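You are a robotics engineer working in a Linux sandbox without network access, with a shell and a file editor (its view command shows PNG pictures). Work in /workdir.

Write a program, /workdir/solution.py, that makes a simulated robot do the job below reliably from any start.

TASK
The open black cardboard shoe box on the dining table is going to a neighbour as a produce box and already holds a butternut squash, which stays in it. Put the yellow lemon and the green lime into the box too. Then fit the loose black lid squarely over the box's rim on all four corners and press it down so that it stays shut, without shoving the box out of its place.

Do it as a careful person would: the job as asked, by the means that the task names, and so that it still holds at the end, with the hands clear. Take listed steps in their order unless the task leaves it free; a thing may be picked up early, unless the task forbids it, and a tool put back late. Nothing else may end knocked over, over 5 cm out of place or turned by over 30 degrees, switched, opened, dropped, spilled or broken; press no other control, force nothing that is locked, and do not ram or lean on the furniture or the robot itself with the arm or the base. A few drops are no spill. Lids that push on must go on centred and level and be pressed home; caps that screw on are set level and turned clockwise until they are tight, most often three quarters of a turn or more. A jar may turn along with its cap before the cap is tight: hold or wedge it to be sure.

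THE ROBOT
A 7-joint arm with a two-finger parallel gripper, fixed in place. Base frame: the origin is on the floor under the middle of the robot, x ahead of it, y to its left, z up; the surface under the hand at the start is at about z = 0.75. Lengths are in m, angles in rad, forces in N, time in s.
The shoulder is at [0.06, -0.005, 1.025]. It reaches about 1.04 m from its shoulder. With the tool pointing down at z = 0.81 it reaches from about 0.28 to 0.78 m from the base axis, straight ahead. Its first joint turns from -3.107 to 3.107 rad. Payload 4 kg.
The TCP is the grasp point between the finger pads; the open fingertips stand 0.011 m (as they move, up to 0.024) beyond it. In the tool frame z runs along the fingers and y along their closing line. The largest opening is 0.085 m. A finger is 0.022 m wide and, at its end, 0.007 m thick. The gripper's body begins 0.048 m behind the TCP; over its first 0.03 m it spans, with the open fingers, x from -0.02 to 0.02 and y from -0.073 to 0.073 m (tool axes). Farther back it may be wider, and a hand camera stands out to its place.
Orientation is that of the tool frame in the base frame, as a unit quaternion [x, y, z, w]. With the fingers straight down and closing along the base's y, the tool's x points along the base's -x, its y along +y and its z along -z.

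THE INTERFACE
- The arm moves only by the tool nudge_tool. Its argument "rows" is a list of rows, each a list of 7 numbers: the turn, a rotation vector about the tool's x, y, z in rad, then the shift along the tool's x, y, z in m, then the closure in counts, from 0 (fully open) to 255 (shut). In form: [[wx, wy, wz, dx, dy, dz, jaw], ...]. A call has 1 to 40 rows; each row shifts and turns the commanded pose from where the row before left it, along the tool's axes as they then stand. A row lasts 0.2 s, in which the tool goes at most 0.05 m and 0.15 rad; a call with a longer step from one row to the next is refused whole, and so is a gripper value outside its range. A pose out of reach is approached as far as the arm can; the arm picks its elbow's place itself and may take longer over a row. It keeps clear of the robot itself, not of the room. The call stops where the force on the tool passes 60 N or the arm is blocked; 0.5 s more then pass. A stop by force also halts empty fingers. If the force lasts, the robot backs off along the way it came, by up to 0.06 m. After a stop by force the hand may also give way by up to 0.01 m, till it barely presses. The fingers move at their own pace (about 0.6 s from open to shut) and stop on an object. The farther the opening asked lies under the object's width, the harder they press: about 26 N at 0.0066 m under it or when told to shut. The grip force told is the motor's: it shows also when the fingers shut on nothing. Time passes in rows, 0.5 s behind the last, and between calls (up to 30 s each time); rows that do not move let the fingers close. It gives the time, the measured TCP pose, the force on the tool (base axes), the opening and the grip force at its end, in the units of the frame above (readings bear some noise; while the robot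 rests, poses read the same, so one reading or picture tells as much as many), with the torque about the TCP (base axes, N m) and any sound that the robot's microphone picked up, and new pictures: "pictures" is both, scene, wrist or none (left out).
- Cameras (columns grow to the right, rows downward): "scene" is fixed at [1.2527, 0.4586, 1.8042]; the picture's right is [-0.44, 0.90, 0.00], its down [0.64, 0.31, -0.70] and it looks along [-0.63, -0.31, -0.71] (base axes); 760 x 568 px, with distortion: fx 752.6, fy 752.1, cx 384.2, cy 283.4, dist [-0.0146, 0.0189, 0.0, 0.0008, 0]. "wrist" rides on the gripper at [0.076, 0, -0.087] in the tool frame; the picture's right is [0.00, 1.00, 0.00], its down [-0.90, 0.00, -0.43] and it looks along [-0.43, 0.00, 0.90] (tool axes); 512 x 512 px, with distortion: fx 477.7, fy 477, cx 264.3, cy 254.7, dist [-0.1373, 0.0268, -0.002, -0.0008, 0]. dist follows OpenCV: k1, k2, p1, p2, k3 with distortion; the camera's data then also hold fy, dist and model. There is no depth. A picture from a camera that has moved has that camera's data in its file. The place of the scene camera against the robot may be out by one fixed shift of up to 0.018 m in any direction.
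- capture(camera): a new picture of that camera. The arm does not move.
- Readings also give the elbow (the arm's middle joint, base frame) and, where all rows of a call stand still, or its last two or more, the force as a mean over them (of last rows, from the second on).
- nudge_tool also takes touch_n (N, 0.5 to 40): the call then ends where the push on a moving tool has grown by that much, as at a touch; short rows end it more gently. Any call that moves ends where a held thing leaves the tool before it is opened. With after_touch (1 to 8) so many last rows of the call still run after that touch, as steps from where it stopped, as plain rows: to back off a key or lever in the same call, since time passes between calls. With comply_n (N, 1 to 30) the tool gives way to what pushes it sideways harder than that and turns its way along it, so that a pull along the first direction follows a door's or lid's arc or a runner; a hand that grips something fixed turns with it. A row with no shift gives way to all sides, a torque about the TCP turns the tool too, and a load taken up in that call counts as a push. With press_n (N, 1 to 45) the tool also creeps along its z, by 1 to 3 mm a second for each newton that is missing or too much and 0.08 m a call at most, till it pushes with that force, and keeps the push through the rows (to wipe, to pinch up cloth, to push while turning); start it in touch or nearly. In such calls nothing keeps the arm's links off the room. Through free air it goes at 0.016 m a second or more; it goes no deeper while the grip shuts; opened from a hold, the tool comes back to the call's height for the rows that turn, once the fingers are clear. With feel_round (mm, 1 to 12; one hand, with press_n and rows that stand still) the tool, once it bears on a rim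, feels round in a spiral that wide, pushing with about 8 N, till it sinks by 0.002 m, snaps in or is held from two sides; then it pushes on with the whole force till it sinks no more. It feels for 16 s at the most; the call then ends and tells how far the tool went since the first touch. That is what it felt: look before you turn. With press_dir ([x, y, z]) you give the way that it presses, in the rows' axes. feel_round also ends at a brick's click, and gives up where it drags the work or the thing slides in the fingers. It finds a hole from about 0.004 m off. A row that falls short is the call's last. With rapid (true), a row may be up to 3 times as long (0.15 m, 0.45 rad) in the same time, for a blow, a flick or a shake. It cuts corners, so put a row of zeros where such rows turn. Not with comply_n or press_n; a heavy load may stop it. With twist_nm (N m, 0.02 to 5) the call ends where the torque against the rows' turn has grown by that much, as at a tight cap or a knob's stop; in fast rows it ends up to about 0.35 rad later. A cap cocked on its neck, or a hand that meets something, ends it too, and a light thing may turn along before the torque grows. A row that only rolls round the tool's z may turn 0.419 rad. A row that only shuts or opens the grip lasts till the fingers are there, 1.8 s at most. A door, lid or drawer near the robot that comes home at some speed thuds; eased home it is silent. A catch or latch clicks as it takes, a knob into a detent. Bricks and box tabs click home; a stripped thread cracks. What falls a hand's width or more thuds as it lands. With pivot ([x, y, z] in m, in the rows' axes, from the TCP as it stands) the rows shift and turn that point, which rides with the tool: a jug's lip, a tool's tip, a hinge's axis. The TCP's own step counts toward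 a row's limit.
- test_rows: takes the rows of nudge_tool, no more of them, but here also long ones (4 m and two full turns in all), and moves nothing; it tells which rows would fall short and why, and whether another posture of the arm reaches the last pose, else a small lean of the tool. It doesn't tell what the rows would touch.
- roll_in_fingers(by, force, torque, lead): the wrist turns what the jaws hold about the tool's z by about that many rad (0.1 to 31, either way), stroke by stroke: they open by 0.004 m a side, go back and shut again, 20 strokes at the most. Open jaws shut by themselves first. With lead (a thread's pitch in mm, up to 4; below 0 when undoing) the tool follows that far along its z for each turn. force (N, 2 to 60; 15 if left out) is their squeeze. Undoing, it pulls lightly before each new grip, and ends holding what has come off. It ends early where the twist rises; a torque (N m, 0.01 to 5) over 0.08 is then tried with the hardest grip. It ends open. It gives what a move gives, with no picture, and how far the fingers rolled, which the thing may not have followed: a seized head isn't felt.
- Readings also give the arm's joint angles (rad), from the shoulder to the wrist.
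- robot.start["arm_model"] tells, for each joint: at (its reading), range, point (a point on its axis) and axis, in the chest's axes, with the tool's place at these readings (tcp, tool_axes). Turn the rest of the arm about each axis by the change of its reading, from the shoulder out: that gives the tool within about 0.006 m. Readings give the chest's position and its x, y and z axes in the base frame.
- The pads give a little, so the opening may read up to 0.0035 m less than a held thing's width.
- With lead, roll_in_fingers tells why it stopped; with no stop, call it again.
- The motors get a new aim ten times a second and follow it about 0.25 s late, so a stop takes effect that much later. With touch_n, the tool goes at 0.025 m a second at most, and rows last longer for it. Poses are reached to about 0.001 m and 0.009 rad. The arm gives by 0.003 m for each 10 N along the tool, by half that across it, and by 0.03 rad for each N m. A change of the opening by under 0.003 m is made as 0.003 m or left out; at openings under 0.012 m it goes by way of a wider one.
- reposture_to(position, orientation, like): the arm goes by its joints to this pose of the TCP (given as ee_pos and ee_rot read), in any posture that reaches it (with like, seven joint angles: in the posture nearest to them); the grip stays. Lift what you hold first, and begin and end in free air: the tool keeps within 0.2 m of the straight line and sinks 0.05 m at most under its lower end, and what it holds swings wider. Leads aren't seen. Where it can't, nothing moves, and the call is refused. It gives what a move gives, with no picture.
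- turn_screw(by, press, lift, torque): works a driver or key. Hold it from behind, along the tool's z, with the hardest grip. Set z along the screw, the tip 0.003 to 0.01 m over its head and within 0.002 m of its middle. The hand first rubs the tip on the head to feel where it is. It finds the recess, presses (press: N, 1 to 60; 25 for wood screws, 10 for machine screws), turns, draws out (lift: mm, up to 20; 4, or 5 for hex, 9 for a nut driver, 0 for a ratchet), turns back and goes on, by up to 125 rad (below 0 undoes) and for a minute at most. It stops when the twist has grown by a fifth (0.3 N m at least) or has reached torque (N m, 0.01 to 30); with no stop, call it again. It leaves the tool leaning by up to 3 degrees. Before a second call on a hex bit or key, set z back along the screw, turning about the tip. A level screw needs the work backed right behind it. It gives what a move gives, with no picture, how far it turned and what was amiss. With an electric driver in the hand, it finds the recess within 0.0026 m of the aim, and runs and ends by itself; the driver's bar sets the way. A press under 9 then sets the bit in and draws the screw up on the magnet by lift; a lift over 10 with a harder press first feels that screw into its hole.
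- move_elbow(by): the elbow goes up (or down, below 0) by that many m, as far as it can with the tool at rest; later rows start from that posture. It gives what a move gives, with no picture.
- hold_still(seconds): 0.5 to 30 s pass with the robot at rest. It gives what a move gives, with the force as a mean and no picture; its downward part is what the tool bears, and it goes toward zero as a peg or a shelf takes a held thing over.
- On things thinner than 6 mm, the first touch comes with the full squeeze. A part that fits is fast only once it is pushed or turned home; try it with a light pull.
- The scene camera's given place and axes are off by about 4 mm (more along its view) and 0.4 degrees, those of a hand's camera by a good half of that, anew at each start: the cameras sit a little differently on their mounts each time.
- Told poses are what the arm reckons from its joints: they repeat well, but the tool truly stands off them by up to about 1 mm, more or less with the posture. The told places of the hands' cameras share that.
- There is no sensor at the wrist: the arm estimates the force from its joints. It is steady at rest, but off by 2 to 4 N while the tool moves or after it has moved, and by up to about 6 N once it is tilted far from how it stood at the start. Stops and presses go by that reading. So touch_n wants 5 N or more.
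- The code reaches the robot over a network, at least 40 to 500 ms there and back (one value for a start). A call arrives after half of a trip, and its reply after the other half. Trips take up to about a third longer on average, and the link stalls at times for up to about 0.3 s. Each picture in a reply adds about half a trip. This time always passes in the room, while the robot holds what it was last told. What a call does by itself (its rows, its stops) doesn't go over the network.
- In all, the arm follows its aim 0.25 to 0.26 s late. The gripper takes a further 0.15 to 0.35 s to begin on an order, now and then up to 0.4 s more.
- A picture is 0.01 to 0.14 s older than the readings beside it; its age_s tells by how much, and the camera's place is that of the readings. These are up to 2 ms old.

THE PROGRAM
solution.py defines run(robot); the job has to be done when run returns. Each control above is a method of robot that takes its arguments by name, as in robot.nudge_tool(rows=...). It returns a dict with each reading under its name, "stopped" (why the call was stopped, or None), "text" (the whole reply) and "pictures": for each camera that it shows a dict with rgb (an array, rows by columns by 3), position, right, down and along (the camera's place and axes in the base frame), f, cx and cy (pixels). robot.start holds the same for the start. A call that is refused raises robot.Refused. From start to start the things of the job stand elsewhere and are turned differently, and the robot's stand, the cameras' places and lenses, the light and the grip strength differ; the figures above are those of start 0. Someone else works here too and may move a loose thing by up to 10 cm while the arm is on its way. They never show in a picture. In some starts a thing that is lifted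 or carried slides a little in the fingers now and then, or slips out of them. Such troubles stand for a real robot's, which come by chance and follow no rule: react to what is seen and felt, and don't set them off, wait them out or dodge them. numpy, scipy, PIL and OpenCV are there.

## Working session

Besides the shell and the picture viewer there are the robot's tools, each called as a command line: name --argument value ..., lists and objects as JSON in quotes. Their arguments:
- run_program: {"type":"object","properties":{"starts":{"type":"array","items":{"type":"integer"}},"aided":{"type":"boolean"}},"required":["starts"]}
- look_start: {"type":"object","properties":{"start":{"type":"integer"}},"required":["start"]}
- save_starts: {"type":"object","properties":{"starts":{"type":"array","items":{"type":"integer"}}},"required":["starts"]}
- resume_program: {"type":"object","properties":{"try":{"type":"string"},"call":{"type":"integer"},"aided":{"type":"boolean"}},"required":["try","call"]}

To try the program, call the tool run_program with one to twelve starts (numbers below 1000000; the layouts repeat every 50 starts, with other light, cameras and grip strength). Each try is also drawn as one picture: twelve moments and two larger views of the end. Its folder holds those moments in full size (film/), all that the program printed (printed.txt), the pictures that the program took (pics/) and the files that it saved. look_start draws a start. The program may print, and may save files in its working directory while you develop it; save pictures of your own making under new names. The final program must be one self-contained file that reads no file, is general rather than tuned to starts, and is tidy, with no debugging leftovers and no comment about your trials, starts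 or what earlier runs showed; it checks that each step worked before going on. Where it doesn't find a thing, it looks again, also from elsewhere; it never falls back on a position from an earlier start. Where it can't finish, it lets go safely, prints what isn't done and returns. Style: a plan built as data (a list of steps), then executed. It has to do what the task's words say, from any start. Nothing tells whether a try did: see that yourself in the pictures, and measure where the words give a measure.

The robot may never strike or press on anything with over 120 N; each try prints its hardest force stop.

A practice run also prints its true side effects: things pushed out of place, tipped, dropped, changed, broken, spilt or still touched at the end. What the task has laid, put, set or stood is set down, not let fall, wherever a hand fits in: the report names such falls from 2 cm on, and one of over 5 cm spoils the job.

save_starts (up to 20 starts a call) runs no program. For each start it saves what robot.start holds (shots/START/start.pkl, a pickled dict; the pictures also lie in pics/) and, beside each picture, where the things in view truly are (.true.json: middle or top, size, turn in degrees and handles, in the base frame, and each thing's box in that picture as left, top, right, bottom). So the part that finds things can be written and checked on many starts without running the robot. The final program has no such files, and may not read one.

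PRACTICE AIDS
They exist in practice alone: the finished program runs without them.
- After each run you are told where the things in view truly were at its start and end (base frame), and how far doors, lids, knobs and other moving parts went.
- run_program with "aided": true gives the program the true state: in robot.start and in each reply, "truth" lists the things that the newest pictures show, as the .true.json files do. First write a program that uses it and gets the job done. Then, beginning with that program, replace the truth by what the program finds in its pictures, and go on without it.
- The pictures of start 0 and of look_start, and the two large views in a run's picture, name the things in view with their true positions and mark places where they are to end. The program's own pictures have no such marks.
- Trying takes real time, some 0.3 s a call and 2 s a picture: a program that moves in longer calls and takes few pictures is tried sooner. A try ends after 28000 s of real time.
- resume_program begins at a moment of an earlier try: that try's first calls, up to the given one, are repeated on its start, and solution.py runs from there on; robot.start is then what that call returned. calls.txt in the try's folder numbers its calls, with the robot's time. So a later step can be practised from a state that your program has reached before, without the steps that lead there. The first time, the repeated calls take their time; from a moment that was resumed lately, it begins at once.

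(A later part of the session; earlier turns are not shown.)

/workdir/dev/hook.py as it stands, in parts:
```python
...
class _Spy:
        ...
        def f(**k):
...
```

```bash
cd /workdir && cat src/20_arm.py src/50_fruit.py
```

```text
# ---------------------------------------------------------------------------------------------
# The arm
# ---------------------------------------------------------------------------------------------

NO_LOAD = np.zeros((0, 4))
GENTLE_N = 12.0
TOUCH_N = 7.0


def fingertip(opening):
    """How far the fingertips stand beyond the TCP."""
    return 0.024 - 0.053 * (1 - np.sqrt(1 - ((opening / 2 - 0.005) / 0.0572) ** 2))


def hand_blocks(opening):
    """The hand as blocks (middles, half sizes) in the tool frame, the two pads first."""
    pad, tip = opening / 2, fingertip(opening)
    fingers = [(0.011, pad, pad + 0.008, tip - 0.038, tip),
               (0.008, pad, pad + 0.014, tip - 0.040, tip - 0.012),
               (0.014, pad - 0.004, pad + 0.031, tip - 0.062, tip - 0.036)]
    spans = [((-x, side * y0, z0), (x, side * y1, z1))
             for x, y0, y1, z0, z1 in fingers for side in (-1, 1)]
    wide = max(pad + 0.031, 0.064)
    spans += [((-0.020, -wide, -0.100), (0.020, wide, -0.048)),
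              ((-0.038, -0.042, -0.240), (0.038, 0.042, -0.098)),
              ((-0.056, -0.022, -0.118), (-0.030, 0.022, -0.078)),
              ((0.061, -0.022, -0.116), (0.098, 0.022, -0.081)),
              ((0.030, -0.010, -0.128), (0.070, 0.010, -0.103)),
              ((0.030, -0.046, -0.166), (0.079, 0.046, -0.135))]
    low, high = np.array(spans).transpose(1, 0, 2)
    return (low + high) / 2, np.abs(high - low) / 2


def stretch(tcp, tool):
    """How far from the shoulder the wrist is with the tool at these places and axes."""
    return np.linalg.norm(tcp - WRIST_BACK * tool[..., 2] - SHOULDER, axis=-1)


class Kinematics:
    """Forward and inverse kinematics, for batches of postures."""

    def __init__(self, start):
        model = start["arm_model"]
        chest = Pose(np.array(start["chest position"]), np.array(start["chest axes"]).T)
        self.at = np.array(model["at"])
        self.low, self.high = np.array(model["range"]).T
        self.points = chest.place(model["point"])
        self.axes = np.array([unit(chest.R @ axis) for axis in model["axis"]])
        self.tool = chest @ Pose(np.array(model["tcp"]), turn(turn_vector(np.array(model["tool_axes"]).T)))

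    def forward(self, q):
        """The TCPs, the tool axes, and each joint's point and axis."""
        q = np.atleast_2d(q)
        R, t = np.tile(np.eye(3), (len(q), 1, 1)), np.zeros((len(q), 3))
        points, axes = [], []
        for i in range(7):
            points.append(R @ self.points[i] + t)
            axes.append(R @ self.axes[i])
            R = R @ turn(np.outer(q[:, i] - self.at[i], self.axes[i]))
            t = points[-1] - R @ self.points[i]
        return R @ self.tool.p + t, R @ self.tool.R, np.stack(points, 1), np.stack(axes, 1)

    def pose(self, q):
        tcp, tool, _, _ = self.forward(q)
        return Pose(tcp[0], turn(turn_vector(tool[0])))

    def inverse(self, pose, seeds):
        """The postures at this pose that the seeds lead to."""
        q = np.array(seeds, float)
        for _ in range(30):
            tcp, tool, points, axes = self.forward(q)
            miss = np.hstack([pose.p - tcp, 0.3 * turn_vector(pose.R @ tool.transpose(0, 2, 1))])
            J = np.concatenate([np.cross(axes, tcp[:, None] - points), 0.3 * axes], 2)
            step = (J @ np.linalg.solve(J.transpose(0, 2, 1) @ J + 4e-4 * np.eye(6), miss[..., None]))[..., 0]
            step *= np.minimum(1, 0.5 / (np.abs(step).max(1, keepdims=True) + 1e-9))
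            q = np.clip(q + step, self.low + 0.02, self.high - 0.02)
        return q[np.linalg.norm(miss, axis=1) < 5e-4]

    def links(self, q):
        """The upper arm, the forearm and the wrist as balls (centres, radii)."""
        tcp, tool, points, _ = self.forward(q)
        parts = [(points[:, 1], points[:, 3], 0.048, 8), (points[:, 3], points[:, 5], 0.046, 6),
                 (points[:, 5], tcp - 0.16 * tool[:, :, 2], 0.040, 4)]
        centres = [a[:, None] + np.linspace(0, 1, n)[:, None] * (b - a)[:, None] for a, b, _, n in parts]
        return np.concatenate(centres, 1), np.concatenate([[r] * n for _, _, r, n in parts])


class Arm:
    """Moves the robot, keeps it clear of the room and checks that it arrives."""

    HAND_BALLS = np.array([[0, -0.035, -0.005, 0.025], [0, 0.035, -0.005, 0.025], [0, -0.04, -0.06, 0.036],
                           [0, 0.04, -0.06, 0.036], [-0.015, 0, -0.11, 0.048], [0.078, 0, -0.1, 0.03],
                           [0.05, 0, -0.15, 0.045]])

    def __init__(self, robot, room):
        self.robot, self.room = robot, room
        self.kinematics = Kinematics(robot.start)
        self.random = np.random.default_rng(0)
        self.reading = robot.start
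        self.aim = self.pose
        self.jaw = 0.0
        self.load = NO_LOAD
        self.heard_snap = False

    @property
    def pose(self):
        return Pose(np.array(self.reading["ee_pos"]), Rotation.from_quat(self.reading["ee_rot"]).as_matrix())

    @property
    def posture(self):
        return np.array(self.reading["joint angles"])

    @property
    def opening(self):
        return self.reading["gripper_width"]

    @property
    def asked(self):
        return MAX_OPENING * (1 - self.jaw / 255)

    @property
    def holding(self):
        return self.reading["grip_force"] > 3 and self.opening > 0.02

    # Planning

    def balls(self, q):
        """The links, the hand and its load as balls (centres for each posture, radii)."""
        links, link_radii = self.kinematics.links(q)
        tcp, tool, _, _ = self.kinematics.forward(q)
        balls = np.vstack([self.HAND_BALLS, self.load])
        centres = np.concatenate([links, tcp[:, None] + balls[:, :3] @ tool.transpose(0, 2, 1)], 1)
        return centres, np.concatenate([link_radii, balls[:, 3]])

    def clearance(self, q, travelling=False):
        """How far each posture keeps from the room and from the robot itself.

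        When travelling, all that moves has to stay above whatever may stand on the table.
        """
        centres, radii = self.balls(q)
        elbow, wrist, hand = 7, 17, 18
        room = self.room.headroom(centres) - radii if travelling else self.room.gap(centres[:, :hand]) - radii[:hand]
        mast = np.linalg.norm(centres[..., :2] - MAST[0], axis=-1) - MAST[1]
        stand = np.minimum(block_gap(centres, *PLATFORM), mast) + 0.015 - radii
        column = block_gap(centres, SHOULDER - 0.13 * UP, [0.0, 0.0, 0.15]) - 0.05 - radii
        upper_arm = np.linalg.norm(centres[:, wrist:, None] - centres[:, None, :elbow + 1], axis=-1).min(2)
        ahead = centres[:, elbow:, 0] + 0.27
        elbow_ahead = np.where(centres[:, elbow, 2] < 1.3, centres[:, elbow, 0] + 0.09, 1)
        return np.column_stack([room, stand, column[:, elbow + 3:], upper_arm - 0.05 - radii[wrist:], ahead,
                                elbow_ahead]).min(1)

    def strain(self, q):
        """A cost that rises near obstacles and near the joints' ends."""
        to_end = np.minimum(q - self.kinematics.low, self.kinematics.high - q)
        gap = self.clearance(q)
        return np.where(gap > 0, 4 * np.exp(-gap / 0.02) + 2 * np.exp(-to_end / 0.15).sum(1), np.inf)

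    def chain(self, poses, from_here=False):
        """The cost and the postures of the easiest unbroken way through these poses, or None."""
        if max(stretch(pose.p, pose.R) for pose in poses) > REACH:
            return None
        here, layers = self.posture, []
        last, total = here[None], np.zeros(1)
        for i, pose in enumerate(poses):
            free = i == 0 and not from_here
            near = last[self.random.integers(len(last), size=max(len(last), 60))]
            seeds = np.vstack([last, near + self.random.normal(0, 0.3 if i == 0 else 0.15, near.shape)])
            if free:
                seeds = np.vstack([seeds, self.random.uniform(self.kinematics.low, self.kinematics.high, (300, 7))])
            q = self.kinematics.inverse(pose, seeds)
            if not len(q):
                return None
            steps = np.abs(q[:, None] - last)
            if free:
                costs = 0.25 * np.linalg.norm(steps, axis=2)
            else:
                costs = total + np.where(steps.max(2) < 0.7, (steps ** 2).sum(2), np.inf)
            total = costs.min(1) + self.strain(q)
            order = np.argsort(total)[:np.isfinite(total).sum()]
            if not len(order):
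                return None
            keep = order[np.unique(np.round(q[order] / 0.18), axis=0, return_index=True)[1]]
            last, total = q[keep], total[keep]
            layers.append((last, costs.argmin(1)[keep]))
        i, postures = total.argmin(), []
        for q, before in reversed(layers):
            postures.insert(0, q[i])
            i = before[i]
        return total.min(), postures

    def routes(self, goal):
        """Clear ways in joint space from here to a posture, as lists of postures, the shortest first."""
        here = self.posture
        need = min(0.03, self.clearance(np.array([here, goal]), True).min() - 0.004)
        along = np.linspace(0, 1, 16)[:, None]
        spread = self.random.uniform(0.05, 0.9, (600, 1)) * self.random.normal(size=(600, 7))
        vias = here + self.random.uniform(0.2, 0.8, (600, 1)) * (goal - here) + spread
        vias = np.clip(vias, self.kinematics.low + 0.1, self.kinematics.high - 0.1)
        length = np.linalg.norm(vias - here, axis=1) + np.linalg.norm(vias - goal, axis=1)
        for way in [[goal]] + [[via, goal] for via in vias[np.argsort(length)]]:
            q = np.vstack([a + along * (b - a) for a, b in zip([here] + way, way)])
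            if self.clearance(q, True).min() >= need:
                yield way

    # Moving

    def note(self, reading):
        self.reading = reading
        self.heard_snap |= "snap" in reading["text"]

    def reposture(self, q, pose=None, halvings=2):
        """Goes to a posture by the joints, in shorter stages if the whole way is refused."""
        pose = pose or self.kinematics.pose(q)
        for _ in range(3):
            try:
                self.note(self.robot.reposture_to(position=pose.p.tolist(), like=q.tolist(),
                                                  orientation=Rotation.from_matrix(pose.R).as_quat().tolist()))
            except self.robot.Refused:
                if not halvings:
                    raise
                self.reposture((self.posture + q) / 2, halvings=halvings - 1)
                return self.reposture(q, pose, halvings - 1)
            self.aim = self.pose
            self.check_stop()
            if self.arrived(pose):
                return None
        raise Trouble("the arm did not arrive")

    def follow(self, way, pose):
        """Goes along a route that ends at this pose; tells whether the robot took all of it."""
        try:
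            for end in way:
                steps = np.linspace(self.posture, end, 2 + int(np.abs(end - self.posture).max() / 0.9))[1:]
                for i, q in enumerate(steps, 1):
                    self.reposture(q, pose if end is way[-1] and i == len(steps) else None)
        except self.robot.Refused:
            return False
        return True

    def travel(self, goal, pose):
        """Goes through free air to a posture that has this pose, edging towards open air while no route is taken."""
        for skip in (0, 1, 0, 5, 0, 20, 0):
            way = next(islice(self.routes(goal), skip, None), None)
            if way and self.follow(way, pose):
                return
            if skip:
                self.line(self.aim.shifted(0.4 * (OPEN_AIR - self.aim.p)))
        raise NoWay("the arm finds no clear way")

    def step_to(self, q, pose):
        """Goes to a pose close by, in this posture if the robot takes it."""
        if not self.follow([q], pose):
            self.line(pose, step=0.02, swing=0.06)

    def rows(self, goal, step, swing):
        spin = turn_vector(self.aim.R.T @ goal.R)
        shift = goal.p - self.aim.p
        count = int(max(np.linalg.norm(shift) / step, np.linalg.norm(spin) / swing)) + 1
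        return [[*(spin / count).tolist(), *(shift / count @ self.aim.R @ turn(spin, i / count)).tolist(), self.jaw]
                for i in range(count)]

    def line(self, goal, step=0.03, swing=0.1, touch=None):
        """Goes straight to a pose. With touch, a push of so many N ends the move; it tells whether one did."""
        for _ in range(5):
            rows = self.rows(goal, step, swing)[:40]
            if "every row is in reach" not in self.robot.test_rows(rows=rows)["text"]:
                raise Trouble("the arm cannot follow a straight line here")
            self.nudge(rows, **({"touch_n": touch} if touch else {}))
            if touch and "force" in (self.reading["stopped"] or ""):
                return True
            self.check_stop()
            if self.arrived(goal):
                return False
        raise Trouble("the hand did not arrive")

    def nudge(self, rows, **options):
        self.note(self.robot.nudge_tool(rows=rows, **options))
        self.aim = self.pose

    def arrived(self, goal):
        off = goal.inverse() @ self.pose
        there = np.linalg.norm(off.p) < 0.005 and np.linalg.norm(turn_vector(off.R)) < 0.03
        self.aim = goal if there else self.pose
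        return there

    def check_stop(self):
        """Raises if the last move was stopped, unless for a held thing that turns out not to be lost."""
        why = self.reading["stopped"]
        if why and ("left the tool" not in why or (len(self.load) and not self.regrip())):
            raise Trouble(f"the arm was stopped ({why})")

    def check_holding(self):
        if not self.holding:
            raise Trouble("what the fingers held has slipped out")

    def set_opening(self, opening):
        self.jaw = float(np.clip(255 * (1 - opening / MAX_OPENING), 0, 255))
        self.note(self.robot.nudge_tool(rows=[[0, 0, 0, 0, 0, 0, self.jaw]] * 5))

    def rise(self, z=CLEAR_Z):
        """Goes straight up to this height, drawing in towards the shoulder if it is out of reach."""
        if self.aim.p[2] < z - 0.005:
            goal = self.aim.at_height(z)
            inwards = unit((SHOULDER - goal.backed(WRIST_BACK).p) * [1, 1, 0])
            while stretch(*goal) > REACH - 0.01:
                goal = goal.shifted(0.01 * inwards)
            self.line(goal)

    def shut(self):
        self.set_opening(0.0)

    def squeeze(self):
        """Closes the fingers in small steps till they hold a fruit without bruising it; tells whether they do."""
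        while self.asked > 0.03:
            if self.reading["grip_force"] >= GENTLE_N:
                return True
            self.set_opening(self.asked - 0.0031)
        return False

    def regrip(self):
        """Lets the fingers settle and take up any slack; tells whether they still hold something."""
        self.set_opening(self.asked)
        return self.squeeze() or self.holding


# ---------------------------------------------------------------------------------------------
# Choosing how to take a fruit and where to set it down
# ---------------------------------------------------------------------------------------------

RELEASE = 0.012


class HandField:
    """The distance from the space that the hand, and a fruit in it, sweep on their way in along the tool's z."""

    STEP = 0.0025
    LOW, HIGH = np.array([-0.09, -0.11, -0.22]), np.array([0.13, 0.11, 0.08])

    def __init__(self, opening, fruit=None, in_hand=None):
        grid = lattice(*(np.arange(a, b, self.STEP, dtype=np.float32) for a, b in zip(self.LOW, self.HIGH)))
        gaps = reduce(np.minimum, (block_gap(grid, *block) for block in zip(*np.float32(hand_blocks(opening)))))
        if fruit:
            for layer, gap in zip(grid, gaps):
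                local = in_hand.local(layer) + 1e-9
                outside = np.linalg.norm(local, axis=-1) * (1 - 1 / np.linalg.norm(local / fruit.radii, axis=-1))
                np.minimum(gap, outside, out=gap)
        self.gaps = np.minimum.accumulate(gaps[..., ::-1], axis=2)[..., ::-1]

    def __call__(self, tcps, tools, points):
        """The distances of the points, for each of a batch of poses."""
        local = (points[None] - tcps[:, None]).astype(np.float32) @ tools.astype(np.float32)
        cells = np.clip((local - self.LOW) / self.STEP + 0.5, 0, np.array(self.gaps.shape) - 1).astype(np.int32)
        return self.gaps[cells[..., 0], cells[..., 1], cells[..., 2]]


def search(cost, low, high, random):
    """Distinct parameter sets between the bounds and their costs, the cheapest first."""
    low, high = np.array(low), np.array(high)
    samples = random.uniform(low, high, (3000, len(low)))
    costs = np.concatenate([cost(part) for part in np.split(samples, 10)])

    def leaders(count):
        order = np.argsort(costs)
        cells = np.round(5 * (samples[order] - low) / (high - low))
        return order[np.sort(np.unique(cells, axis=0, return_index=True)[1])[:count]]

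    for spread, count in ((0.1, 100), (0.07, 60), (0.05, 40), (0.03, 25), (0.02, 20), (0.01, 20)):
        fresh = np.resize(samples[leaders(count)], (600, len(low)))
        fresh = np.clip(fresh + spread * (high - low) * random.normal(size=fresh.shape), low, high)
        samples, costs = np.vstack([samples, fresh]), np.concatenate([costs, cost(fresh)])
    best = leaders(40)
    return samples[best], costs[best]


def leaning(lean_x, lean_y, yaw):
    """Batches of tool axes that point down, turned by yaw and then leaned."""
    return turn(np.column_stack([lean_x, lean_y, 0 * yaw])) @ turn(np.outer(yaw, UP)) @ TOOL_DOWN


def hover(pose):
    """The pose drawn back along the tool's z into free air."""
    return pose.backed((CLEAR_Z - pose.p[2]) / -pose.R[2, 2])


def reach_cost(tcps, tools):
    above = tcps + tools[..., 2] * (CLEAR_Z - tcps[:, 2:]) / tools[:, 2:, 2]
    return (np.maximum(np.maximum(stretch(tcps, tools), stretch(above, tools)) - REACH + 0.025, 0) / 0.01) ** 2


def tightness(gaps, scale):
    """A cost that rises steeply as a gap closes, and on in a straight line beyond."""
    return np.where(gaps > 0, np.exp(-np.abs(gaps) / scale), 1 - gaps / scale)


def lowest_fingertip(tcps, tools, opening):
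    corners = lattice([-0.011, 0.011], [-opening / 2 - 0.008, opening / 2 + 0.008], [fingertip(opening)])
    return tcps[:, 2] + (tools[:, 2] @ corners.reshape(-1, 3).T).min(1)


def nearby(points, place, most, random):
    points = points[np.linalg.norm((points - place)[:, :2], axis=1) < 0.19]
    return np.vstack([random.permutation(points)[:most], place + UP])


def first_in_reach(arm, poses, costs, limit):
    """Of the cheapest few poses that the arm can go in to, the easiest: the pose, and the posture above it."""
    options = []
    for pose, cost in zip(poses, costs):
        if cost > limit or len(options) >= 4:
            break
        way = arm.chain([hover(pose), pose.backed(0.1), pose])
        if way:
            options.append((cost + 0.5 * way[0], pose, way[1][0]))
    if not options:
        raise Trouble("the hand finds no room within reach")
    return min(options, key=lambda option: option[0])[1:]


def plan_grasp(arm, fruit, clutter):
    """A grip across the fruit that keeps the hand off everything else."""
    lying = arm.room.fruit[fruit]
    field = HandField(fruit.opening)
    solid = nearby(arm.room.surfaces(fruit), lying.p, 1500, arm.random)
    clutter = nearby(clutter[::5], lying.p, 1500, arm.random)

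    def poses(x):
        tools = leaning(*x.T[:3])
        return lying.p - x[:, 3:] * tools[..., 2], tools

    def cost(x):
        tcps, tools = poses(x)
        lowest = np.minimum(lowest_fingertip(tcps, tools, fruit.opening), lowest_fingertip(tcps, tools, fruit.width))
        askew = np.abs(tools[..., 1] @ lying.R[:, 0]) * (fruit.length - fruit.width)
        crowding = np.exp(-np.maximum(field(tcps, tools, clutter), 0) / 0.004).sum(1)
        return (25 * tightness(field(tcps, tools, solid).min(1), 0.004) + 2 * np.log1p(crowding)
                + 12 * tightness(lowest - lying.p[2] + fruit.width / 2, 0.002) + reach_cost(tcps, tools)
                + (askew / 0.007) ** 2 + (tools[:, 2, 1] / 0.3) ** 2 + (np.hypot(*x.T[:2]) / 0.5) ** 2
                + (x[:, 3] / 0.008) ** 2)

    x, costs = search(cost, [-0.8, -0.8, -np.pi, 0.0], [0.8, 0.8, np.pi, 0.014], arm.random)
    return first_in_reach(arm, map(Pose, *poses(x)), costs, 30)


def plan_set_down(arm, fruit, in_hand, avoid):
    """A pose that lays the held fruit on the box's floor, with room to open the fingers."""
    box = arm.room.box
    field = HandField(arm.opening + RELEASE, fruit, in_hand)
    solid = arm.room.surfaces(fruit)
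    solid = solid[over_block(solid, box, BOX, 0.005)]

    def poses(x):
        tools = leaning(*x.T[:3])
        sag = np.linalg.norm((tools @ in_hand.R)[:, 2] * fruit.radii, axis=1)
        middles = box.place(np.column_stack([x[:, 3:], CARD - BOX[2] + sag]))
        return middles - tools @ in_hand.p, tools

    def cost(x):
        tcps, tools = poses(x)
        shunned = sum(8 * np.exp(-np.linalg.norm(tcps - place, axis=1) / 0.02) for place in avoid)
        return (20 * tightness(field(tcps, tools, solid).min(1), 0.005) + reach_cost(tcps, tools) + shunned
                + 4 * tightness(lowest_fingertip(tcps, tools, arm.opening) - TABLE_Z - CARD, 0.003)
                + (np.hypot(*x.T[:2]) / 0.3) ** 2)

    bounds = np.array([0.35, 0.35, np.pi, *(BOX[:2] - fruit.width) / 2])
    x, costs = search(cost, -bounds, bounds, arm.random)
    return first_in_reach(arm, map(Pose, *poses(x)), costs, 30)
```

```bash
cd /workdir && cat dev/hook.py; python - <<'E'
import pickle
L=pickle.load(open('runs/068_start4145/log.pkl','rb'))
print(type(L),len(L))
for i,e in enumerate(L[84:106],85):
    print(i,{k:(v if not isinstance(v,(list,dict)) or len(str(v))<120 else '...') for k,v in e.items()} if isinstance(e,dict) else str(e)[:400])
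E
```

```text
# ---- dev hook
import pickle, time, traceback
_LOG=[]; _run=run; _carry=carry_out; _last={}
def _note(*a):
    with open('notes.txt','a') as f: print(*a,file=f)
class _Spy:
    def __init__(s,r): s._r=r; s.start=r.start; s.Refused=r.Refused; s.n=0
    def __getattr__(s,n):
        def f(**k):
            s.n+=1
            try: r=getattr(s._r,n)(**k)
            except s.Refused as e: _note(s.n,n,'REFUSED',str(e)[:200],np.round(s.last['joint angles'],2),np.round(k.get('like',0),2),np.round(s.last['ee_pos'],2),np.round(k.get('position',0),2)); raise
            if n=='test_rows':
                if 'every row is in reach' not in r['text']: _last['tr']=1; _note(s.n,'test',r['text'][:300].replace('\n',' | '),list(r))
                return r
            if n=='capture':
                _LOG.append({'n':s.n,'pictures':r['pictures'],'truth':r.get('truth'),**{x:s.last[x] for x in ('ee_pos','ee_rot','gripper_width')}})
                t=r.get('truth') or []; t=t['things'] if isinstance(t,dict) else t
                for x in t:
                    if x['name'] not in ('lemon','lime','shoe box','box lid','butternut squash'): continue
                    v=np.array([*x['centre'],x['yaw']/1000,x.get('tilt',0)/1000])
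                    if x['name'] not in _last or np.abs(v-_last[x['name']]).max()>0.0015: _note(s.n,'   T',x['name'],x['centre'],x['yaw'],x.get('tilt')); _last[x['name']]=v
                return r
            s.last=r
            heard=[l for l in r['text'].split('\n') if 'heard' in l]
            if r['stopped'] or heard or 'press_n' in k: _note(s.n,n,round(r['time_s']),np.round(r['ee_pos'],3),'w',r['gripper_width'],'F',r['contact_force'],r['stopped'],heard)
            return r
        return f
def _wrap(name,show):
    f=globals()[name]
    def g(*a,**k):
        r=f(*a,**k); _note(_SPY.n,name,show(r,*a)); return r
    globals()[name]=g
_P=lambda p:None if p is None else f'{np.round(p.p,4)} yaw {np.degrees(p.yaw):.1f} up {np.round(np.degrees(p.R[:2,2]),1)}'
_wrap('look_closely',lambda r,*a:(a[1].name,_P(r)))
_wrap('plan_grasp',lambda r,*a:(np.round(r[0].p,3),np.round(r[0].R[:,2],2),np.round(r[0].R[:,1],2)))
_wrap('plan_set_down',lambda r,*a:(np.round(r[0].p,3),np.round(r[0].R[:,2],2),'w',a[0].opening,a[0].reading['grip_force']))
_wrap('plan_lid',lambda r,*a:r and (round(r.cost,1),r.side,np.round(r.grip.R[:,2],2),_P(r.lid),_P(r.box)))
_wrap('see_lid_on_box',lambda r,*a:(_P(r),None if r is None else np.round((corners(r)[:,2]-SHUT_Z)*1000)))
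_wrap('fit_held_lid',lambda r,v,l,s,_:(round(float(r[1]),2),np.round(1000*(l.local(r[0].place(np.array([.5,s/2,-1])*LID))-np.array([.5,s/2,-1])*LID),1)[1:]))
_wrap('survey',lambda r,j:(_P(j.room.box),_P(j.room.lid),_P(j.room.squash),_P(j.room.edge),np.round(j.eyes.camera.error*1000,1)))
_wrap('fit_blocks',lambda r,v,b,*a:(len(v),[x[1] for x in b],np.round(r[1],2)))
_moved=Watch.moved
def _m(self):
    keep=self.eyes.overview; v=keep(); c=self.covered.copy(); self.eyes.overview=lambda:v; r=_moved(self); del self.eyes.overview
    _note(_SPY.n,'watch',r,int(ndimage.binary_opening(c & ~self.covered, disc(1)).sum()),int(self.covered.sum())); return r
Watch.moved=_m
def carry_out(job,step):
    global _JOB; _JOB=job
    r=_carry(job,step); _note(_SPY.n,'==',step.goal,r,round(job.arm.reading['time_s'])); return r
def run(robot):
    global _SPY; _SPY=_Spy(robot); _SPY.last=robot.start
    try: _run(_SPY)
    except Exception: print(traceback.format_exc()[-900:])
    finally: import resource; _note('rss',resource.getrusage(0).ru_maxrss//1000,'cpu',round(time.process_time())); pickle.dump({'start':robot.start,'log':_LOG,'gains':_JOB.eyes.camera.gains,'error':_JOB.eyes.camera.error},open('log.pkl','wb'))
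<class 'dict'> 4Traceback (most recent call last):
  File "<stdin>", line 4, in <module>
KeyError: slice(84, 106, None)
```

```bash
cd /workdir && sed -n 86,116p runs/068_start4145/calls.txt; ls runs/068_start4145/film runs/068_start4145/pics | head -80; grep -l "left the tool" runs/*/printed.txt | wc -l; grep -h "left the tool\|slipped" runs/*/printed.txt | cut -c1-110 | sort | uniq -c | sort -rn | head -20; grep -h plan_set_down runs/06[0-8]*/notes.txt | sed 's/.*w., //' | tr -d ')' | awk -F, '{print int($2)}' | sort -n | uniq -c
```

```text
86 147.9 s nudge_tool
87 149.9 s nudge_tool
88 151.6 s nudge_tool
89 153.2 s nudge_tool
90 154.8 s nudge_tool
91 156.4 s nudge_tool
92 158.8 s nudge_tool
93 158.9 s test_rows
94 160.3 s nudge_tool
95 161.9 s nudge_tool
96 162.0 s test_rows
97 164.6 s nudge_tool
98 168.5 s reposture_to
99 168.6 s capture
100 168.9 s test_rows
101 170.2 s nudge_tool
102 170.3 s test_rows
103 174.4 s nudge_tool
104 176.0 s nudge_tool
105 177.6 s nudge_tool
106 179.2 s nudge_tool
107 180.8 s nudge_tool
108 182.5 s nudge_tool
109 184.1 s nudge_tool
110 185.7 s nudge_tool
111 187.3 s nudge_tool
112 187.4 s test_rows
113 189.4 s nudge_tool
114 191.8 s nudge_tool
115 191.9 s capture
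116 195.3 s reposture_to
runs/068_start4145/film:
00_0s.png
01_26s.png
02_43s.png
03_72s.png
04_93s.png
05_116s.png
06_150s.png
07_178s.png
08_214s.png
09_270s.png
10_322s.png
11_377s.png

runs/068_start4145/pics:
000_scene.json
000_scene.png
000_wrist.json
000_wrist.png
004_wrist.json
004_wrist.png
006_wrist.json
006_wrist.png
010_wrist.json
010_wrist.png
013_wrist.json
013_wrist.png
015_wrist.json
015_wrist.png
018_wrist.json
018_wrist.png
023_wrist.json
023_wrist.png
024_scene.json
024_scene.png
025_scene.json
025_scene.png
029_wrist.json
029_wrist.png
031_wrist.json
031_wrist.png
035_wrist.json
035_wrist.png
043_wrist.json
043_wrist.png
047_wrist.json
047_wrist.png
066_scene.json
066_scene.png
082_wrist.json
082_wrist.png
084_wrist.json
084_wrist.png
085_scene.json
085_scene.png
087_wrist.json
087_wrist.png
091_wrist.json
091_wrist.png
094_wrist.json
094_wrist.png
101_wrist.json
101_wrist.png
104_wrist.json
104_wrist.png
122_scene.json
122_scene.png
140_scene.json
140_scene.png
143_wrist.json
143_wrist.png
145_wrist.json
145_wrist.png
148_wrist.json
148_wrist.png
150_wrist.json
150_wrist.png
152_wrist.json
152_wrist.png
154_wrist.json
10
      3 lay the lid on the box: what the fingers held has slipped out
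      2 put the lemon into the box: what the fingers held has slipped out
      2 put the lemon into the box: the arm was stopped (stopped in row 2: the held thing left the tool; the commanded
      2 put the lemon into the box: the arm was stopped (stopped in row 1: the held thing left the tool; the commanded
      2 let go: the arm was stopped (the held thing left the tool; the commanded pose is now the measured one)
      1 put the lime into the box: the arm was stopped (stopped in row 3: the held thing left the tool; the commanded 
      1 put the lime into the box: the arm was stopped (stopped in row 1: the held thing left the tool; the commanded 
      1 put the lime into the box: the arm was stopped (stopped in row 19: the held thing left the tool; the commanded
      1 lay the lid on the box: the arm was stopped (stopped in row 11: the held thing left the tool; the commanded po
      1 <run_path>.Trouble: the arm was stopped (stopped in row 3: the held thing left the tool; the commanded pose is
      1 10
      2 12
      5 13
      6 14
      4 15
      3 16
     10 17
      4 18
      5 19
      3 20
      2 21
      1 22
      1 23
      1 24
```

View /workdir/runs/068_start4145/film.png

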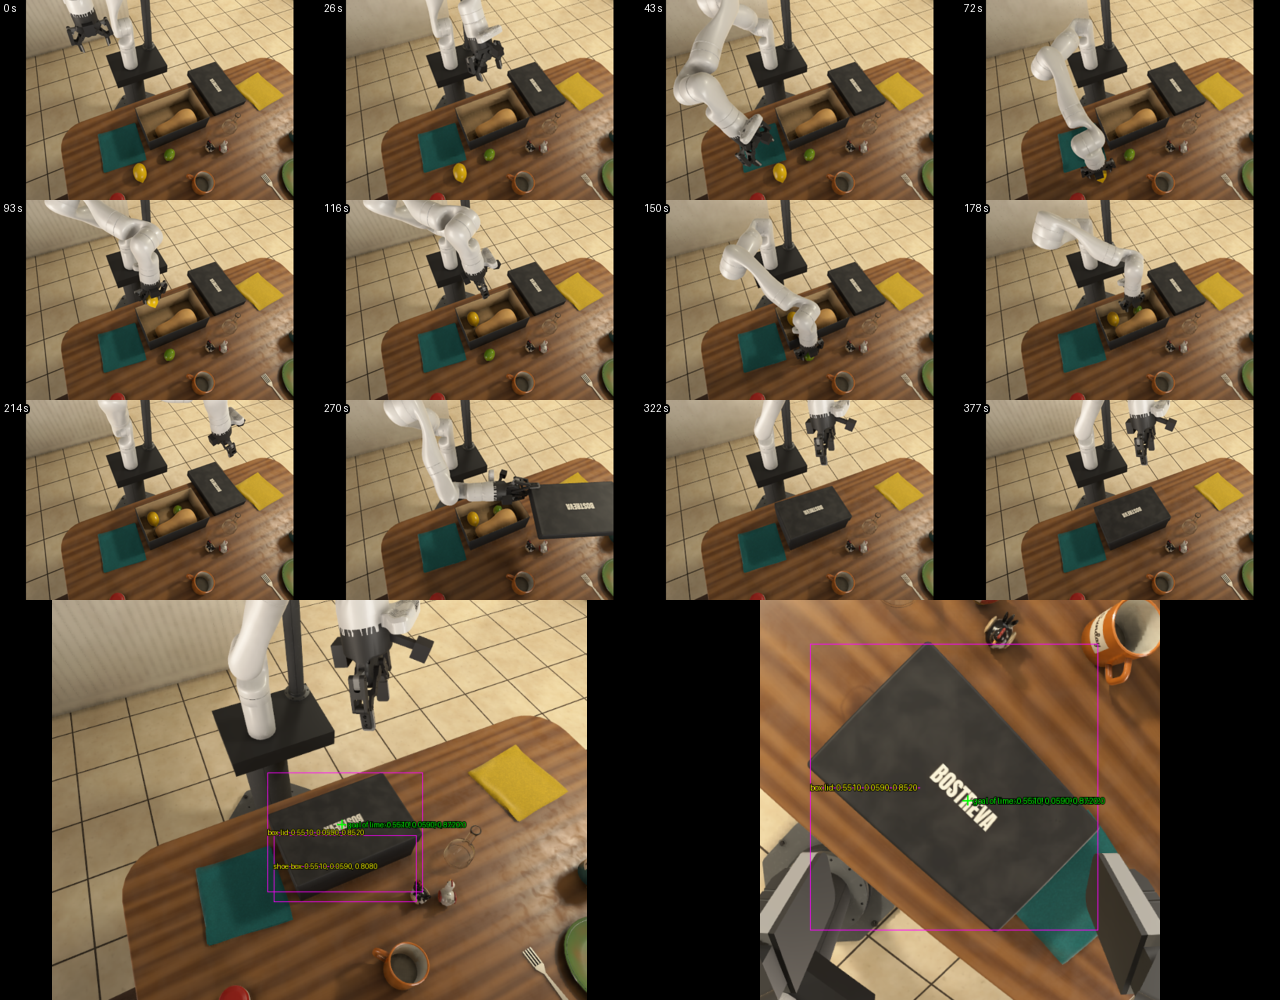

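```bash
cd /workdir && for f in $(grep -l "left the tool\|slipped" runs/*/printed.txt); do d=$(dirname $f); echo "== $d: $(grep "left the tool\|slipped" $f | cut -c1-90 | tr '\n' '|')"; [ -f $d/notes.txt ] && grep -B2 "left the tool" $d/notes.txt | cut -c1-170 | head -12; done
```

```text
== runs/016_start10: put the lemon into the box: the arm was stopped (stopped in row 1: the held thing left the|
29 test every row is in reach ['stopped', 'text', 'every row is in reach', 'truth', 'pictures']
31 aim_again [1.2 0.1 0. ]
41 nudge_tool 68 [ 0.835 -0.065  0.783] w 0.0565 F [-0.5, 3.1, -2.2] stopped in row 1: the held thing left the tool; the commanded pose is now the measured one []
== runs/016_start2: put the lime into the box: the arm was stopped (stopped in row 3: the held thing left the |
77 aim_again [-0.1  0.1  0. ]
80 aim_again [0.1 0.6 0. ]
90 nudge_tool 180 [0.82  0.015 0.795] w 0.0556 F [-0.5, -0.2, -0.3] stopped in row 3: the held thing left the tool; the commanded pose is now the measured one []
== runs/016_start23: put the lemon into the box: the arm was stopped (stopped in row 2: the held thing left the|
34 test every row is in reach ['stopped', 'text', 'every row is in reach', 'truth', 'pictures']
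36 aim_again [-0.9 -0.5  0. ]
46 nudge_tool 80 [ 0.719 -0.199  0.789] w 0.0579 F [-2.1, -2.0, -0.5] stopped in row 2: the held thing left the tool; the commanded pose is now the measured one []
== runs/016_start24: put the lemon into the box: the arm was stopped (stopped in row 1: the held thing left the|put the lime into the box: the arm was stopped (stopped in row 1: the held thing left the |
75 aim_again [ 1.3 -1.4  0. ]
78 aim_again [-0.9 -0.6  0. ]
89 nudge_tool 148 [ 0.91  -0.123  0.793] w 0.055 F [-0.5, 2.6, -0.2] stopped in row 1: the held thing left the tool; the commanded pose is now the measured one []
--
104 aim_again [-0.6  1.3  0. ]
107 aim_again [-0.   1.5  0. ]
116 nudge_tool 191 [ 0.841 -0.112  0.785] w 0.0563 F [-1.3, 3.0, -0.3] stopped in row 1: the held thing left the tool; the commanded pose is now the measured one []
--
147 aim_again [0.3 0.8 0. ]
150 aim_again [-0.3 -0.   0. ]
160 nudge_tool 255 [0.788 0.068 0.783] w 0.0467 F [-0.6, 2.1, -1.6] stopped in row 1: the held thing left the tool; the commanded pose is now the measured one []
== runs/019_start19: put the lemon into the box: the arm was stopped (stopped in row 2: the held thing left the|
39 look_closely ('lemon', '[ 0.8837 -0.0415  0.7785] yaw -156.7 up [0. 0.]')
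39 plan_grasp (array([ 0.882, -0.042,  0.783]), array([ 0.42,  0.17, -0.89]), array([ 0.38, -0.93,  0.  ]))
54 nudge_tool 96 [ 0.879 -0.043  0.787] w 0.0568 F [-0.7, -0.8, -3.5] stopped in row 2: the held thing left the tool; the commanded pose is now the measured one []
--
76 look_closely ('lemon', '[ 0.8829 -0.0412  0.7785] yaw -155.9 up [0. 0.]')
76 plan_grasp (array([ 0.882, -0.042,  0.781]), array([ 0.4 ,  0.15, -0.9 ]), array([ 0.38, -0.92,  0.01]))
89 nudge_tool 150 [ 0.881 -0.042  0.782] w 0.058 F [-1.0, -0.8, -1.8] stopped in row 5: the held thing left the tool; the commanded pose is now the measured one []
== runs/019_start7: lay the lid on the box: the arm was stopped (stopped in row 11: the held thing left the to|
26 look_closely ('lemon', '[ 0.8281 -0.0972  0.7785] yaw 91.1 up [0. 0.]')
26 plan_grasp (array([ 0.827, -0.097,  0.784]), array([ 0.23, -0.  , -0.97]), array([ 0.97, -0.  ,  0.23]))
39 nudge_tool 74 [ 0.827 -0.097  0.784] w 0.0568 F [0.7, 0.0, 0.9] stopped in row 5: the held thing left the tool; the commanded pose is now the measured one []
--
114 == put the lime into the box True 200
121 plan_lid (np.float64(16.9), 1, array([1., 0., 0.]), '[0.3983 0.4907 0.786 ] yaw -0.0 up [0. 0.]', '[0.4984 0.1596 0.866 ] yaw 90.0 up [0. 0.]')
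137 nudge_tool 237 [0.236 0.53  0.981] w 0.0105 F [3.9, -1.1, 1.4] stopped in row 11: the held thing left the tool; the commanded pose is now the measured one []
== runs/024_start15: <run_path>.Trouble: the arm was stopped (stopped in row 3: the held thing left the tool; t|
== runs/042_start20: put the lemon into the box: what the fingers held has slipped out|
28 look_closely ('lemon', '[ 0.7935 -0.1933  0.7785] yaw 171.6 up [0. 0.]')
28 plan_grasp (array([ 0.793, -0.193,  0.781]), array([ 0.2 , -0.03, -0.98]), array([-0.13, -0.99,  0.  ]))
40 nudge_tool 68 [ 0.793 -0.193  0.782] w 0.0568 F [1.3, -1.8, -0.3] stopped in row 5: the held thing left the tool; the commanded pose is now the measured one []
--
152 look_closely ('lime', '[0.793  0.0024 0.7735] yaw -145.0 up [0. 0.]')
152 plan_grasp (array([0.792, 0.001, 0.781]), array([ 0.17,  0.13, -0.98]), array([ 0.6, -0.8,  0. ]))
165 nudge_tool 263 [0.791 0.002 0.781] w 0.0464 F [0.2, -0.2, -0.1] stopped in row 5: the held thing left the tool; the commanded pose is now the measured one []
== runs/042_start636: put the lemon into the box: what the fingers held has slipped out|
== runs/043_start38: let go: the arm was stopped (the held thing left the tool; the commanded pose is now the m|
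159 nudge_tool 305 [0.503 0.488 0.795] w 0.0856 F [-4.7, -3.9, 20.0] None []
160 nudge_tool 309 [0.452 0.49  0.794] w 0.0872 F [6.9, 0.2, 19.4] None []
162 nudge_tool 311 [0.445 0.489 0.833] w 0.0845 F [-1.1, -0.5, 1.5] stopped in row 3: the held thing left the tool; the commanded pose is now the measured one []
--
196    T box lid [0.546, 0.157, 0.931] -89.0 24
196 watch True 1655 3610
207 reposture_to 396 [0.35  0.586 1.002] w 0.0 F [-0.8, 1.1, -0.8] the held thing left the tool; the commanded pose is now the measured one []
== runs/051_start3: lay the lid on the box: what the fingers held has slipped out|
== runs/051_start44: lay the lid on the box: what the fingers held has slipped out|
30 look_closely ('lemon', '[ 0.8302 -0.1361  0.7785] yaw -166.5 up [0. 0.]')
30 plan_grasp (array([ 0.829, -0.136,  0.782]), array([ 0.27,  0.02, -0.96]), array([ 0.27, -0.96,  0.06]))
42 nudge_tool 72 [ 0.829 -0.136  0.782] w 0.0584 F [-1.2, 0.0, -0.9] stopped in row 5: the held thing left the tool; the commanded pose is now the measured one []
== runs/051_start7: lay the lid on the box: what the fingers held has slipped out|
29 look_closely ('lemon', '[ 0.8278 -0.0971  0.7785] yaw 91.5 up [0. 0.]')
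29 plan_grasp (array([ 0.827, -0.097,  0.784]), array([ 0.23, -0.03, -0.97]), array([0.97, 0.01, 0.22]))
42 nudge_tool 74 [ 0.826 -0.097  0.784] w 0.0568 F [0.4, -0.5, -0.9] stopped in row 5: the held thing left the tool; the commanded pose is now the measured one []
== runs/053_start38: let go: the arm was stopped (the held thing left the tool; the commanded pose is now the m|
== runs/068_start4145: put the lime into the box: the arm was stopped (stopped in row 19: the held thing left the|
28 look_closely ('lemon', '[ 0.7284 -0.1786  0.7785] yaw 173.7 up [0. 0.]')
28 plan_grasp (array([ 0.728, -0.179,  0.78 ]), array([ 0.1 , -0.01, -0.99]), array([ 0.12,  0.99, -0.  ]))
43 nudge_tool 79 [ 0.729 -0.178  0.78 ] w 0.0568 F [0.6, 0.3, 1.1] stopped in row 5: the held thing left the tool; the commanded pose is now the measured one []
--
99    T lime [0.498, 0.082, 0.97] 135.0 11
99 watch False 0 4337
103 nudge_tool 174 [0.5   0.083 0.824] w 0.0536 F [1.7, 0.4, -0.5] stopped in row 19: the held thing left the tool; the commanded pose is now the measured one []
```

```bash
cd /workdir && python - <<'E'
from PIL import Image
import glob
fs=sorted(glob.glob('runs/068_start4145/pics/*wrist.png'))
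print([f.split('/')[-1] for f in fs])
E
cat src/40_room.py | sed -n 1,80p
```

```text
['000_wrist.png', '004_wrist.png', '006_wrist.png', '010_wrist.png', '013_wrist.png', '015_wrist.png', '018_wrist.png', '023_wrist.png', '029_wrist.png', '031_wrist.png', '035_wrist.png', '043_wrist.png', '047_wrist.png', '082_wrist.png', '084_wrist.png', '087_wrist.png', '091_wrist.png', '094_wrist.png', '101_wrist.png', '104_wrist.png', '143_wrist.png', '145_wrist.png', '148_wrist.png', '150_wrist.png', '152_wrist.png', '154_wrist.png', '156_wrist.png', '159_wrist.png', '171_wrist.png', '175_wrist.png', '191_wrist.png', '195_wrist.png', '198_wrist.png', '201_wrist.png', '204_wrist.png', '208_wrist.png', '211_wrist.png', '226_wrist.png', '230_wrist.png', '249_wrist.png', '251_wrist.png', '267_wrist.png', '271_wrist.png']


# ---------------------------------------------------------------------------------------------
# The room as it has been seen, and the looking itself
# ---------------------------------------------------------------------------------------------

def ball_points(count):
    """Points spread evenly over the unit sphere."""
    z = 1 - (2 * np.arange(count) + 1) / count
    angle = np.arange(count) * np.pi * (3 - np.sqrt(5))
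    return np.column_stack([np.sqrt(1 - z * z) * np.cos(angle), np.sqrt(1 - z * z) * np.sin(angle), z])


def block_points(size, open_top):
    """Points on the sides, and the top if it has one, of a block whose frame is in the middle of its top."""
    x, y = (np.linspace(-s / 2, s / 2, int(s / 0.006)) for s in size[:2])
    z = np.arange(0, -size[2], -0.015)
    faces = [lattice(x, y[[0, -1]], z), lattice(x[[0, -1]], y, z)] + [lattice(x[::2], y[::2], [0.0])] * (not open_top)
    return np.vstack([face.reshape(-1, 3) for face in faces])


def over_block(points, pose, size, margin):
    return block_gap(pose.local(points)[..., :2], 0, size[:2] / 2) < margin


class Room:
    """Where the table and the things of the job were last seen."""

    def __init__(self):
        self.edge = level_pose(0.18, 0.0, TABLE_Z, 0.0)
        self.box = self.lid = self.squash = None
        self.fruit = {}

    def blocks(self):
        return [(pose, size) for pose, size in ((self.box, BOX), (self.lid, LID)) if pose is not None]

    def table_gap(self, points, height=0.0):
        return block_gap(self.edge.local(points), [1.0, 0.0, height - 1.0], [1.0, 2.0, 1.0])

    def headroom(self, points):
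        return self.table_gap(points, TALLEST)

    def gap(self, points):
        gaps = [block_gap(pose.local(points), -size[2] / 2 * UP, size / 2) for pose, size in self.blocks()]
        return np.min(gaps + [self.table_gap(points, FLAT)], 0)

    def surfaces(self, without):
        """Points on the box, the lid, the squash and the other fruit."""
        parts = [pose.place(block_points(size - [CARD, CARD, 0], size is BOX)) for pose, size in self.blocks()]
        parts += [pose.place(ball_points(200) * fruit.radii) for fruit, pose in self.fruit.items() if fruit != without]
        if self.squash is not None:
            skin = np.vstack([x * X + r * ball_points(500) for x, r in SQUASH_BALLS])
            parts.append(self.squash.place(skin[(depth_in_squash(skin) < 0.001) & (skin[:, 2] > -0.02)]))
        return np.vstack(parts)

    def clutter(self, views):
        """Points that fill whatever else stands on the table."""
        points = find_clutter(views)
        other = self.edge.local(points)[:, 0] > 0
        for pose, size in self.blocks():
            other &= ~over_block(points, pose, size, 0.015)
        for fruit, pose in self.fruit.items():
            other &= np.linalg.norm(pose.local(points)[:, :2] / (fruit.radii[:2] + 0.014), axis=1) > 1
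        return points[other]

    def move_box(self, pose):
        """Takes note of the box's new pose; what lies in it has moved along."""
        pose = pointing(pose, self.box.R[:, 0])
        move = pose @ self.box.inverse()
        self.fruit = {fruit: move @ lying if self.in_box(fruit) else lying for fruit, lying in self.fruit.items()}
        self.box, self.squash = pose, move @ self.squash

    def in_box(self, fruit):
        place = self.fruit[fruit].p
        return over_block(place, self.box, BOX, -0.01) and place[2] + fruit.width / 2 < RIM_Z


class Eyes:
    """Takes the pictures."""
```

```bash
cd /workdir && cp solution.py /tmp/dev_solution_keep.py && cat > solution.py <<'E'
import numpy as np
def run(robot):
    s=robot.start
    print(s['gripper_width'],s['grip_force'],s['ee_pos'])
    print(s['text'][:600])
E
python - <<'E'
import pickle
L=pickle.load(open('/workdir/runs/068_start4145/log.pkl','rb'))
for e in L['log']:
    if 75<e['n']<120: print(e['n'],e['gripper_width'],e['ee_pos'],[(t['name'],t['centre'],t['yaw'],t.get('tilt'),t.get('size')) for t in ((e['truth'] or {}).get('things',[]) if isinstance(e['truth'],dict) else (e['truth'] or [])) if t['name']=='lime'])
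E
grep -n "LEMON =\|LIME =" -B14 -A3 src/30_vision.py | sed -n 1,50p
```

```text
76 0.0847 [0.6577, -0.2159, 1.0164] [('lime', [0.707, -0.022, 0.773], 129.0, 0, [0.059, 0.048, 0.046])]
81 0.078 [0.6776, -0.0237, 0.9797] [('lime', [0.707, -0.022, 0.773], 129.0, 0, [0.059, 0.048, 0.046])]
84 0.078 [0.6989, -0.0234, 0.8413] [('lime', [0.707, -0.022, 0.773], 129.0, 0, [0.059, 0.048, 0.046])]
99 0.0505 [0.4991, 0.0822, 0.9804] [('lime', [0.498, 0.082, 0.97], 135.0, 11, [0.059, 0.048, 0.046])]
115 0.0853 [0.4993, 0.0822, 0.98] [('lime', [0.51, 0.119, 0.777], 158.0, 74, [0.059, 0.048, 0.046])]
118 0.0853 [0.4871, 0.0513, 1.0154] [('lime', [0.51, 0.119, 0.777], 158.0, 74, [0.059, 0.048, 0.046])]
299-    width: float
300-    hues: tuple
301-    core_hues: tuple
302-    saturation: float
303-
304-    @property
305-    def radii(self):
306-        return np.array([self.length, self.width, self.width]) / 2
307-
308-    @property
309-    def opening(self):
310-        return min(self.length + 0.019, MAX_OPENING)
311-
312-
313:LEMON = Fruit("lemon", 0.084, 0.057, (37.5, 66), (39.5, 58), 0.66)
314:LIME = Fruit("lime", 0.059, 0.047, (46, 110), (65, 105), 0.58)
315-
316-
317-class Sighting(NamedTuple):
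```

View /workdir/runs/068_start4145/film/07_178s.png

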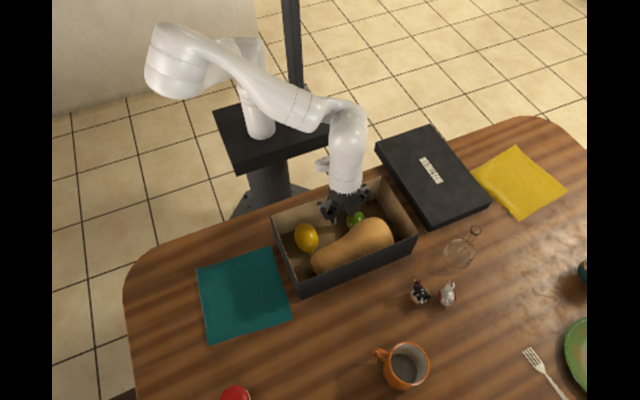

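```bash
cd /workdir && cat > solution.py <<'E'
import numpy as np
def run(robot):
    s=robot.start
    print(s.get('gripper_width'),s.get('grip_force'),s.get('ee_pos'))
    print(s['text'][:500])
E
echo ok
```

```text
ok
```

resume_program --try "068_start4145" --call 103 --aided true

```text
start 4145: the program ran to its end; ended at 174 s after 0 calls; force stops 0; side effects: lime was let fall 5 cm into its place; picture: runs/069_start4145/film.png
truly, at the start (base frame, m): lemon middle [0.73, -0.177, 0.778], turned 175.0 degrees; shoe box middle [0.55, 0.06, 0.808], turned -90.0 degrees; lime middle [0.707, -0.022, 0.773], turned 129.0 degrees
truly, at the end (base frame, m): lemon middle [0.509, -0.022, 0.782], turned 179.0 degrees; shoe box middle [0.55, 0.06, 0.808], turned -90.0 degrees; lime middle [0.51, 0.12, 0.777], turned 159.0 degrees; butternut squash middle [0.585, 0.058, 0.804], turned -90.0 degrees; hen shaker middle [0.75, 0.17, 0.784], turned -80.0 degrees; bud vase middle [0.7, 0.32, 0.825], turned 180.0 degrees; box lid middle [0.45, 0.39, 0.768], turned 180.0 degrees; napkin middle [0.57, -0.221, 0.752], its own corners [[0.68, -0.129, 0.751], [0.673, -0.128, 0.752], [0.675, -0.136, 0.753], [0.677, -0.139, 0.754]], 26% lying open; hen shaker middle [0.78, 0.23, 0.784], turned -120.0 degrees; mug middle [0.868, 0.039, 0.798], turned -140.0 degrees
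truly, parts that move: dial turns from 0 (shut) to 355 (open) degrees: 0 at the start, 0 to 0 on the way, 0 at the end
0.0536 2.8 [0.5001, 0.083, 0.8239]
time_s: 174.4
ee_pos: [0.5001, 0.083, 0.8239]
ee_rot: [-0.012, 1.0, 0.004, 0.001]
contact_force: [1.7, 0.4, -0.5]
torque: [-0.08, 0.36, -0.12]
gripper_width: 0.0536
grip_force: 2.8
joint angles: [-0.485, 0.977, -1.176, 1.792, -2.128, -1.114, -1.031]
elbow: [0.3609, -0.17, 1.2648]
joints allow a turn about the tool's z of: [2.793, -4.363]
chest position: [-0.0001, -0.0, 1.0248]
chest axes: [[1.0, 0.0, 0.0], [0.0, 1.0, 0.0], [0.0, 0.0, 1.0]]
stopped in row 19: the held thing left the tool; the com
```

```bash
cd /workdir && cat > solution.py <<'E'
import numpy as np
def run(robot):
    s=robot.start
    print(s.get('gripper_width'),s.get('grip_force'),s.get('ee_pos'),s.get('time_s'))
    print(s['text'][:900])
E
echo ok
```

```text
ok
```

resume_program --try "068_start4145" --call 92 --aided true

```text
start 4145: the program ran to its end; ended at 159 s after 0 calls; force stops 0; side effects: lime is still touched; picture: runs/070_start4145/film.png
truly, at the start (base frame, m): lemon middle [0.73, -0.177, 0.778], turned 175.0 degrees; shoe box middle [0.55, 0.06, 0.808], turned -90.0 degrees; lime middle [0.707, -0.022, 0.773], turned 129.0 degrees
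truly, at the end (base frame, m): lemon middle [0.509, -0.022, 0.782], turned 179.0 degrees; shoe box middle [0.55, 0.06, 0.808], turned -90.0 degrees; lime middle [0.707, -0.023, 0.773], turned 129.0 degrees; butternut squash middle [0.585, 0.058, 0.804], turned -90.0 degrees; mug middle [0.868, 0.039, 0.798], turned -140.0 degrees; hen shaker middle [0.75, 0.17, 0.784], turned -80.0 degrees; napkin middle [0.57, -0.221, 0.752], its own corners [[0.68, -0.129, 0.751], [0.673, -0.128, 0.752], [0.675, -0.136, 0.753], [0.677, -0.139, 0.754]], 26% lying open; hen shaker middle [0.78, 0.23, 0.784], turned -120.0 degrees; kitchen timer middle [0.8, -0.3, 0.767], turned 150.0 degrees; dial middle [0.8, -0.3, 0.798], turned to 0.0 degrees (shut 0.0, open 355.0); bud vase middle [0.7, 0.32, 0.825], turned 180.0 degrees
truly, parts that move: dial turns from 0 (shut) to 355 (open) degrees: 0 at the start, 0 to 0 on the way, 0 at the end
0.0513 14.6 [0.7069, -0.0231, 0.7824] 158.8
time_s: 158.8
ee_pos: [0.7069, -0.0231, 0.7824]
ee_rot: [0.0, 0.997, 0.001, 0.074]
contact_force: [0.0, 0.3, 0.7]
mean force: [0.1, 0.2, 0.87]
torque: [-0.06, 0.2, -0.12]
gripper_width: 0.0513
grip_force: 14.6
joint angles: [-0.476, 1.229, -1.096, 1.201, -1.995, -1.161, -0.595]
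elbow: [0.4069, -0.189, 1.1707]
joints allow a turn about the tool's z of: [2.967, -3.665]
chest position: [-0.0001, -0.0, 1.0248]
chest axes: [[1.0, 0.0, 0.0], [0.0, 1.0, 0.0], [0.0, 0.0, 1.0]]
```

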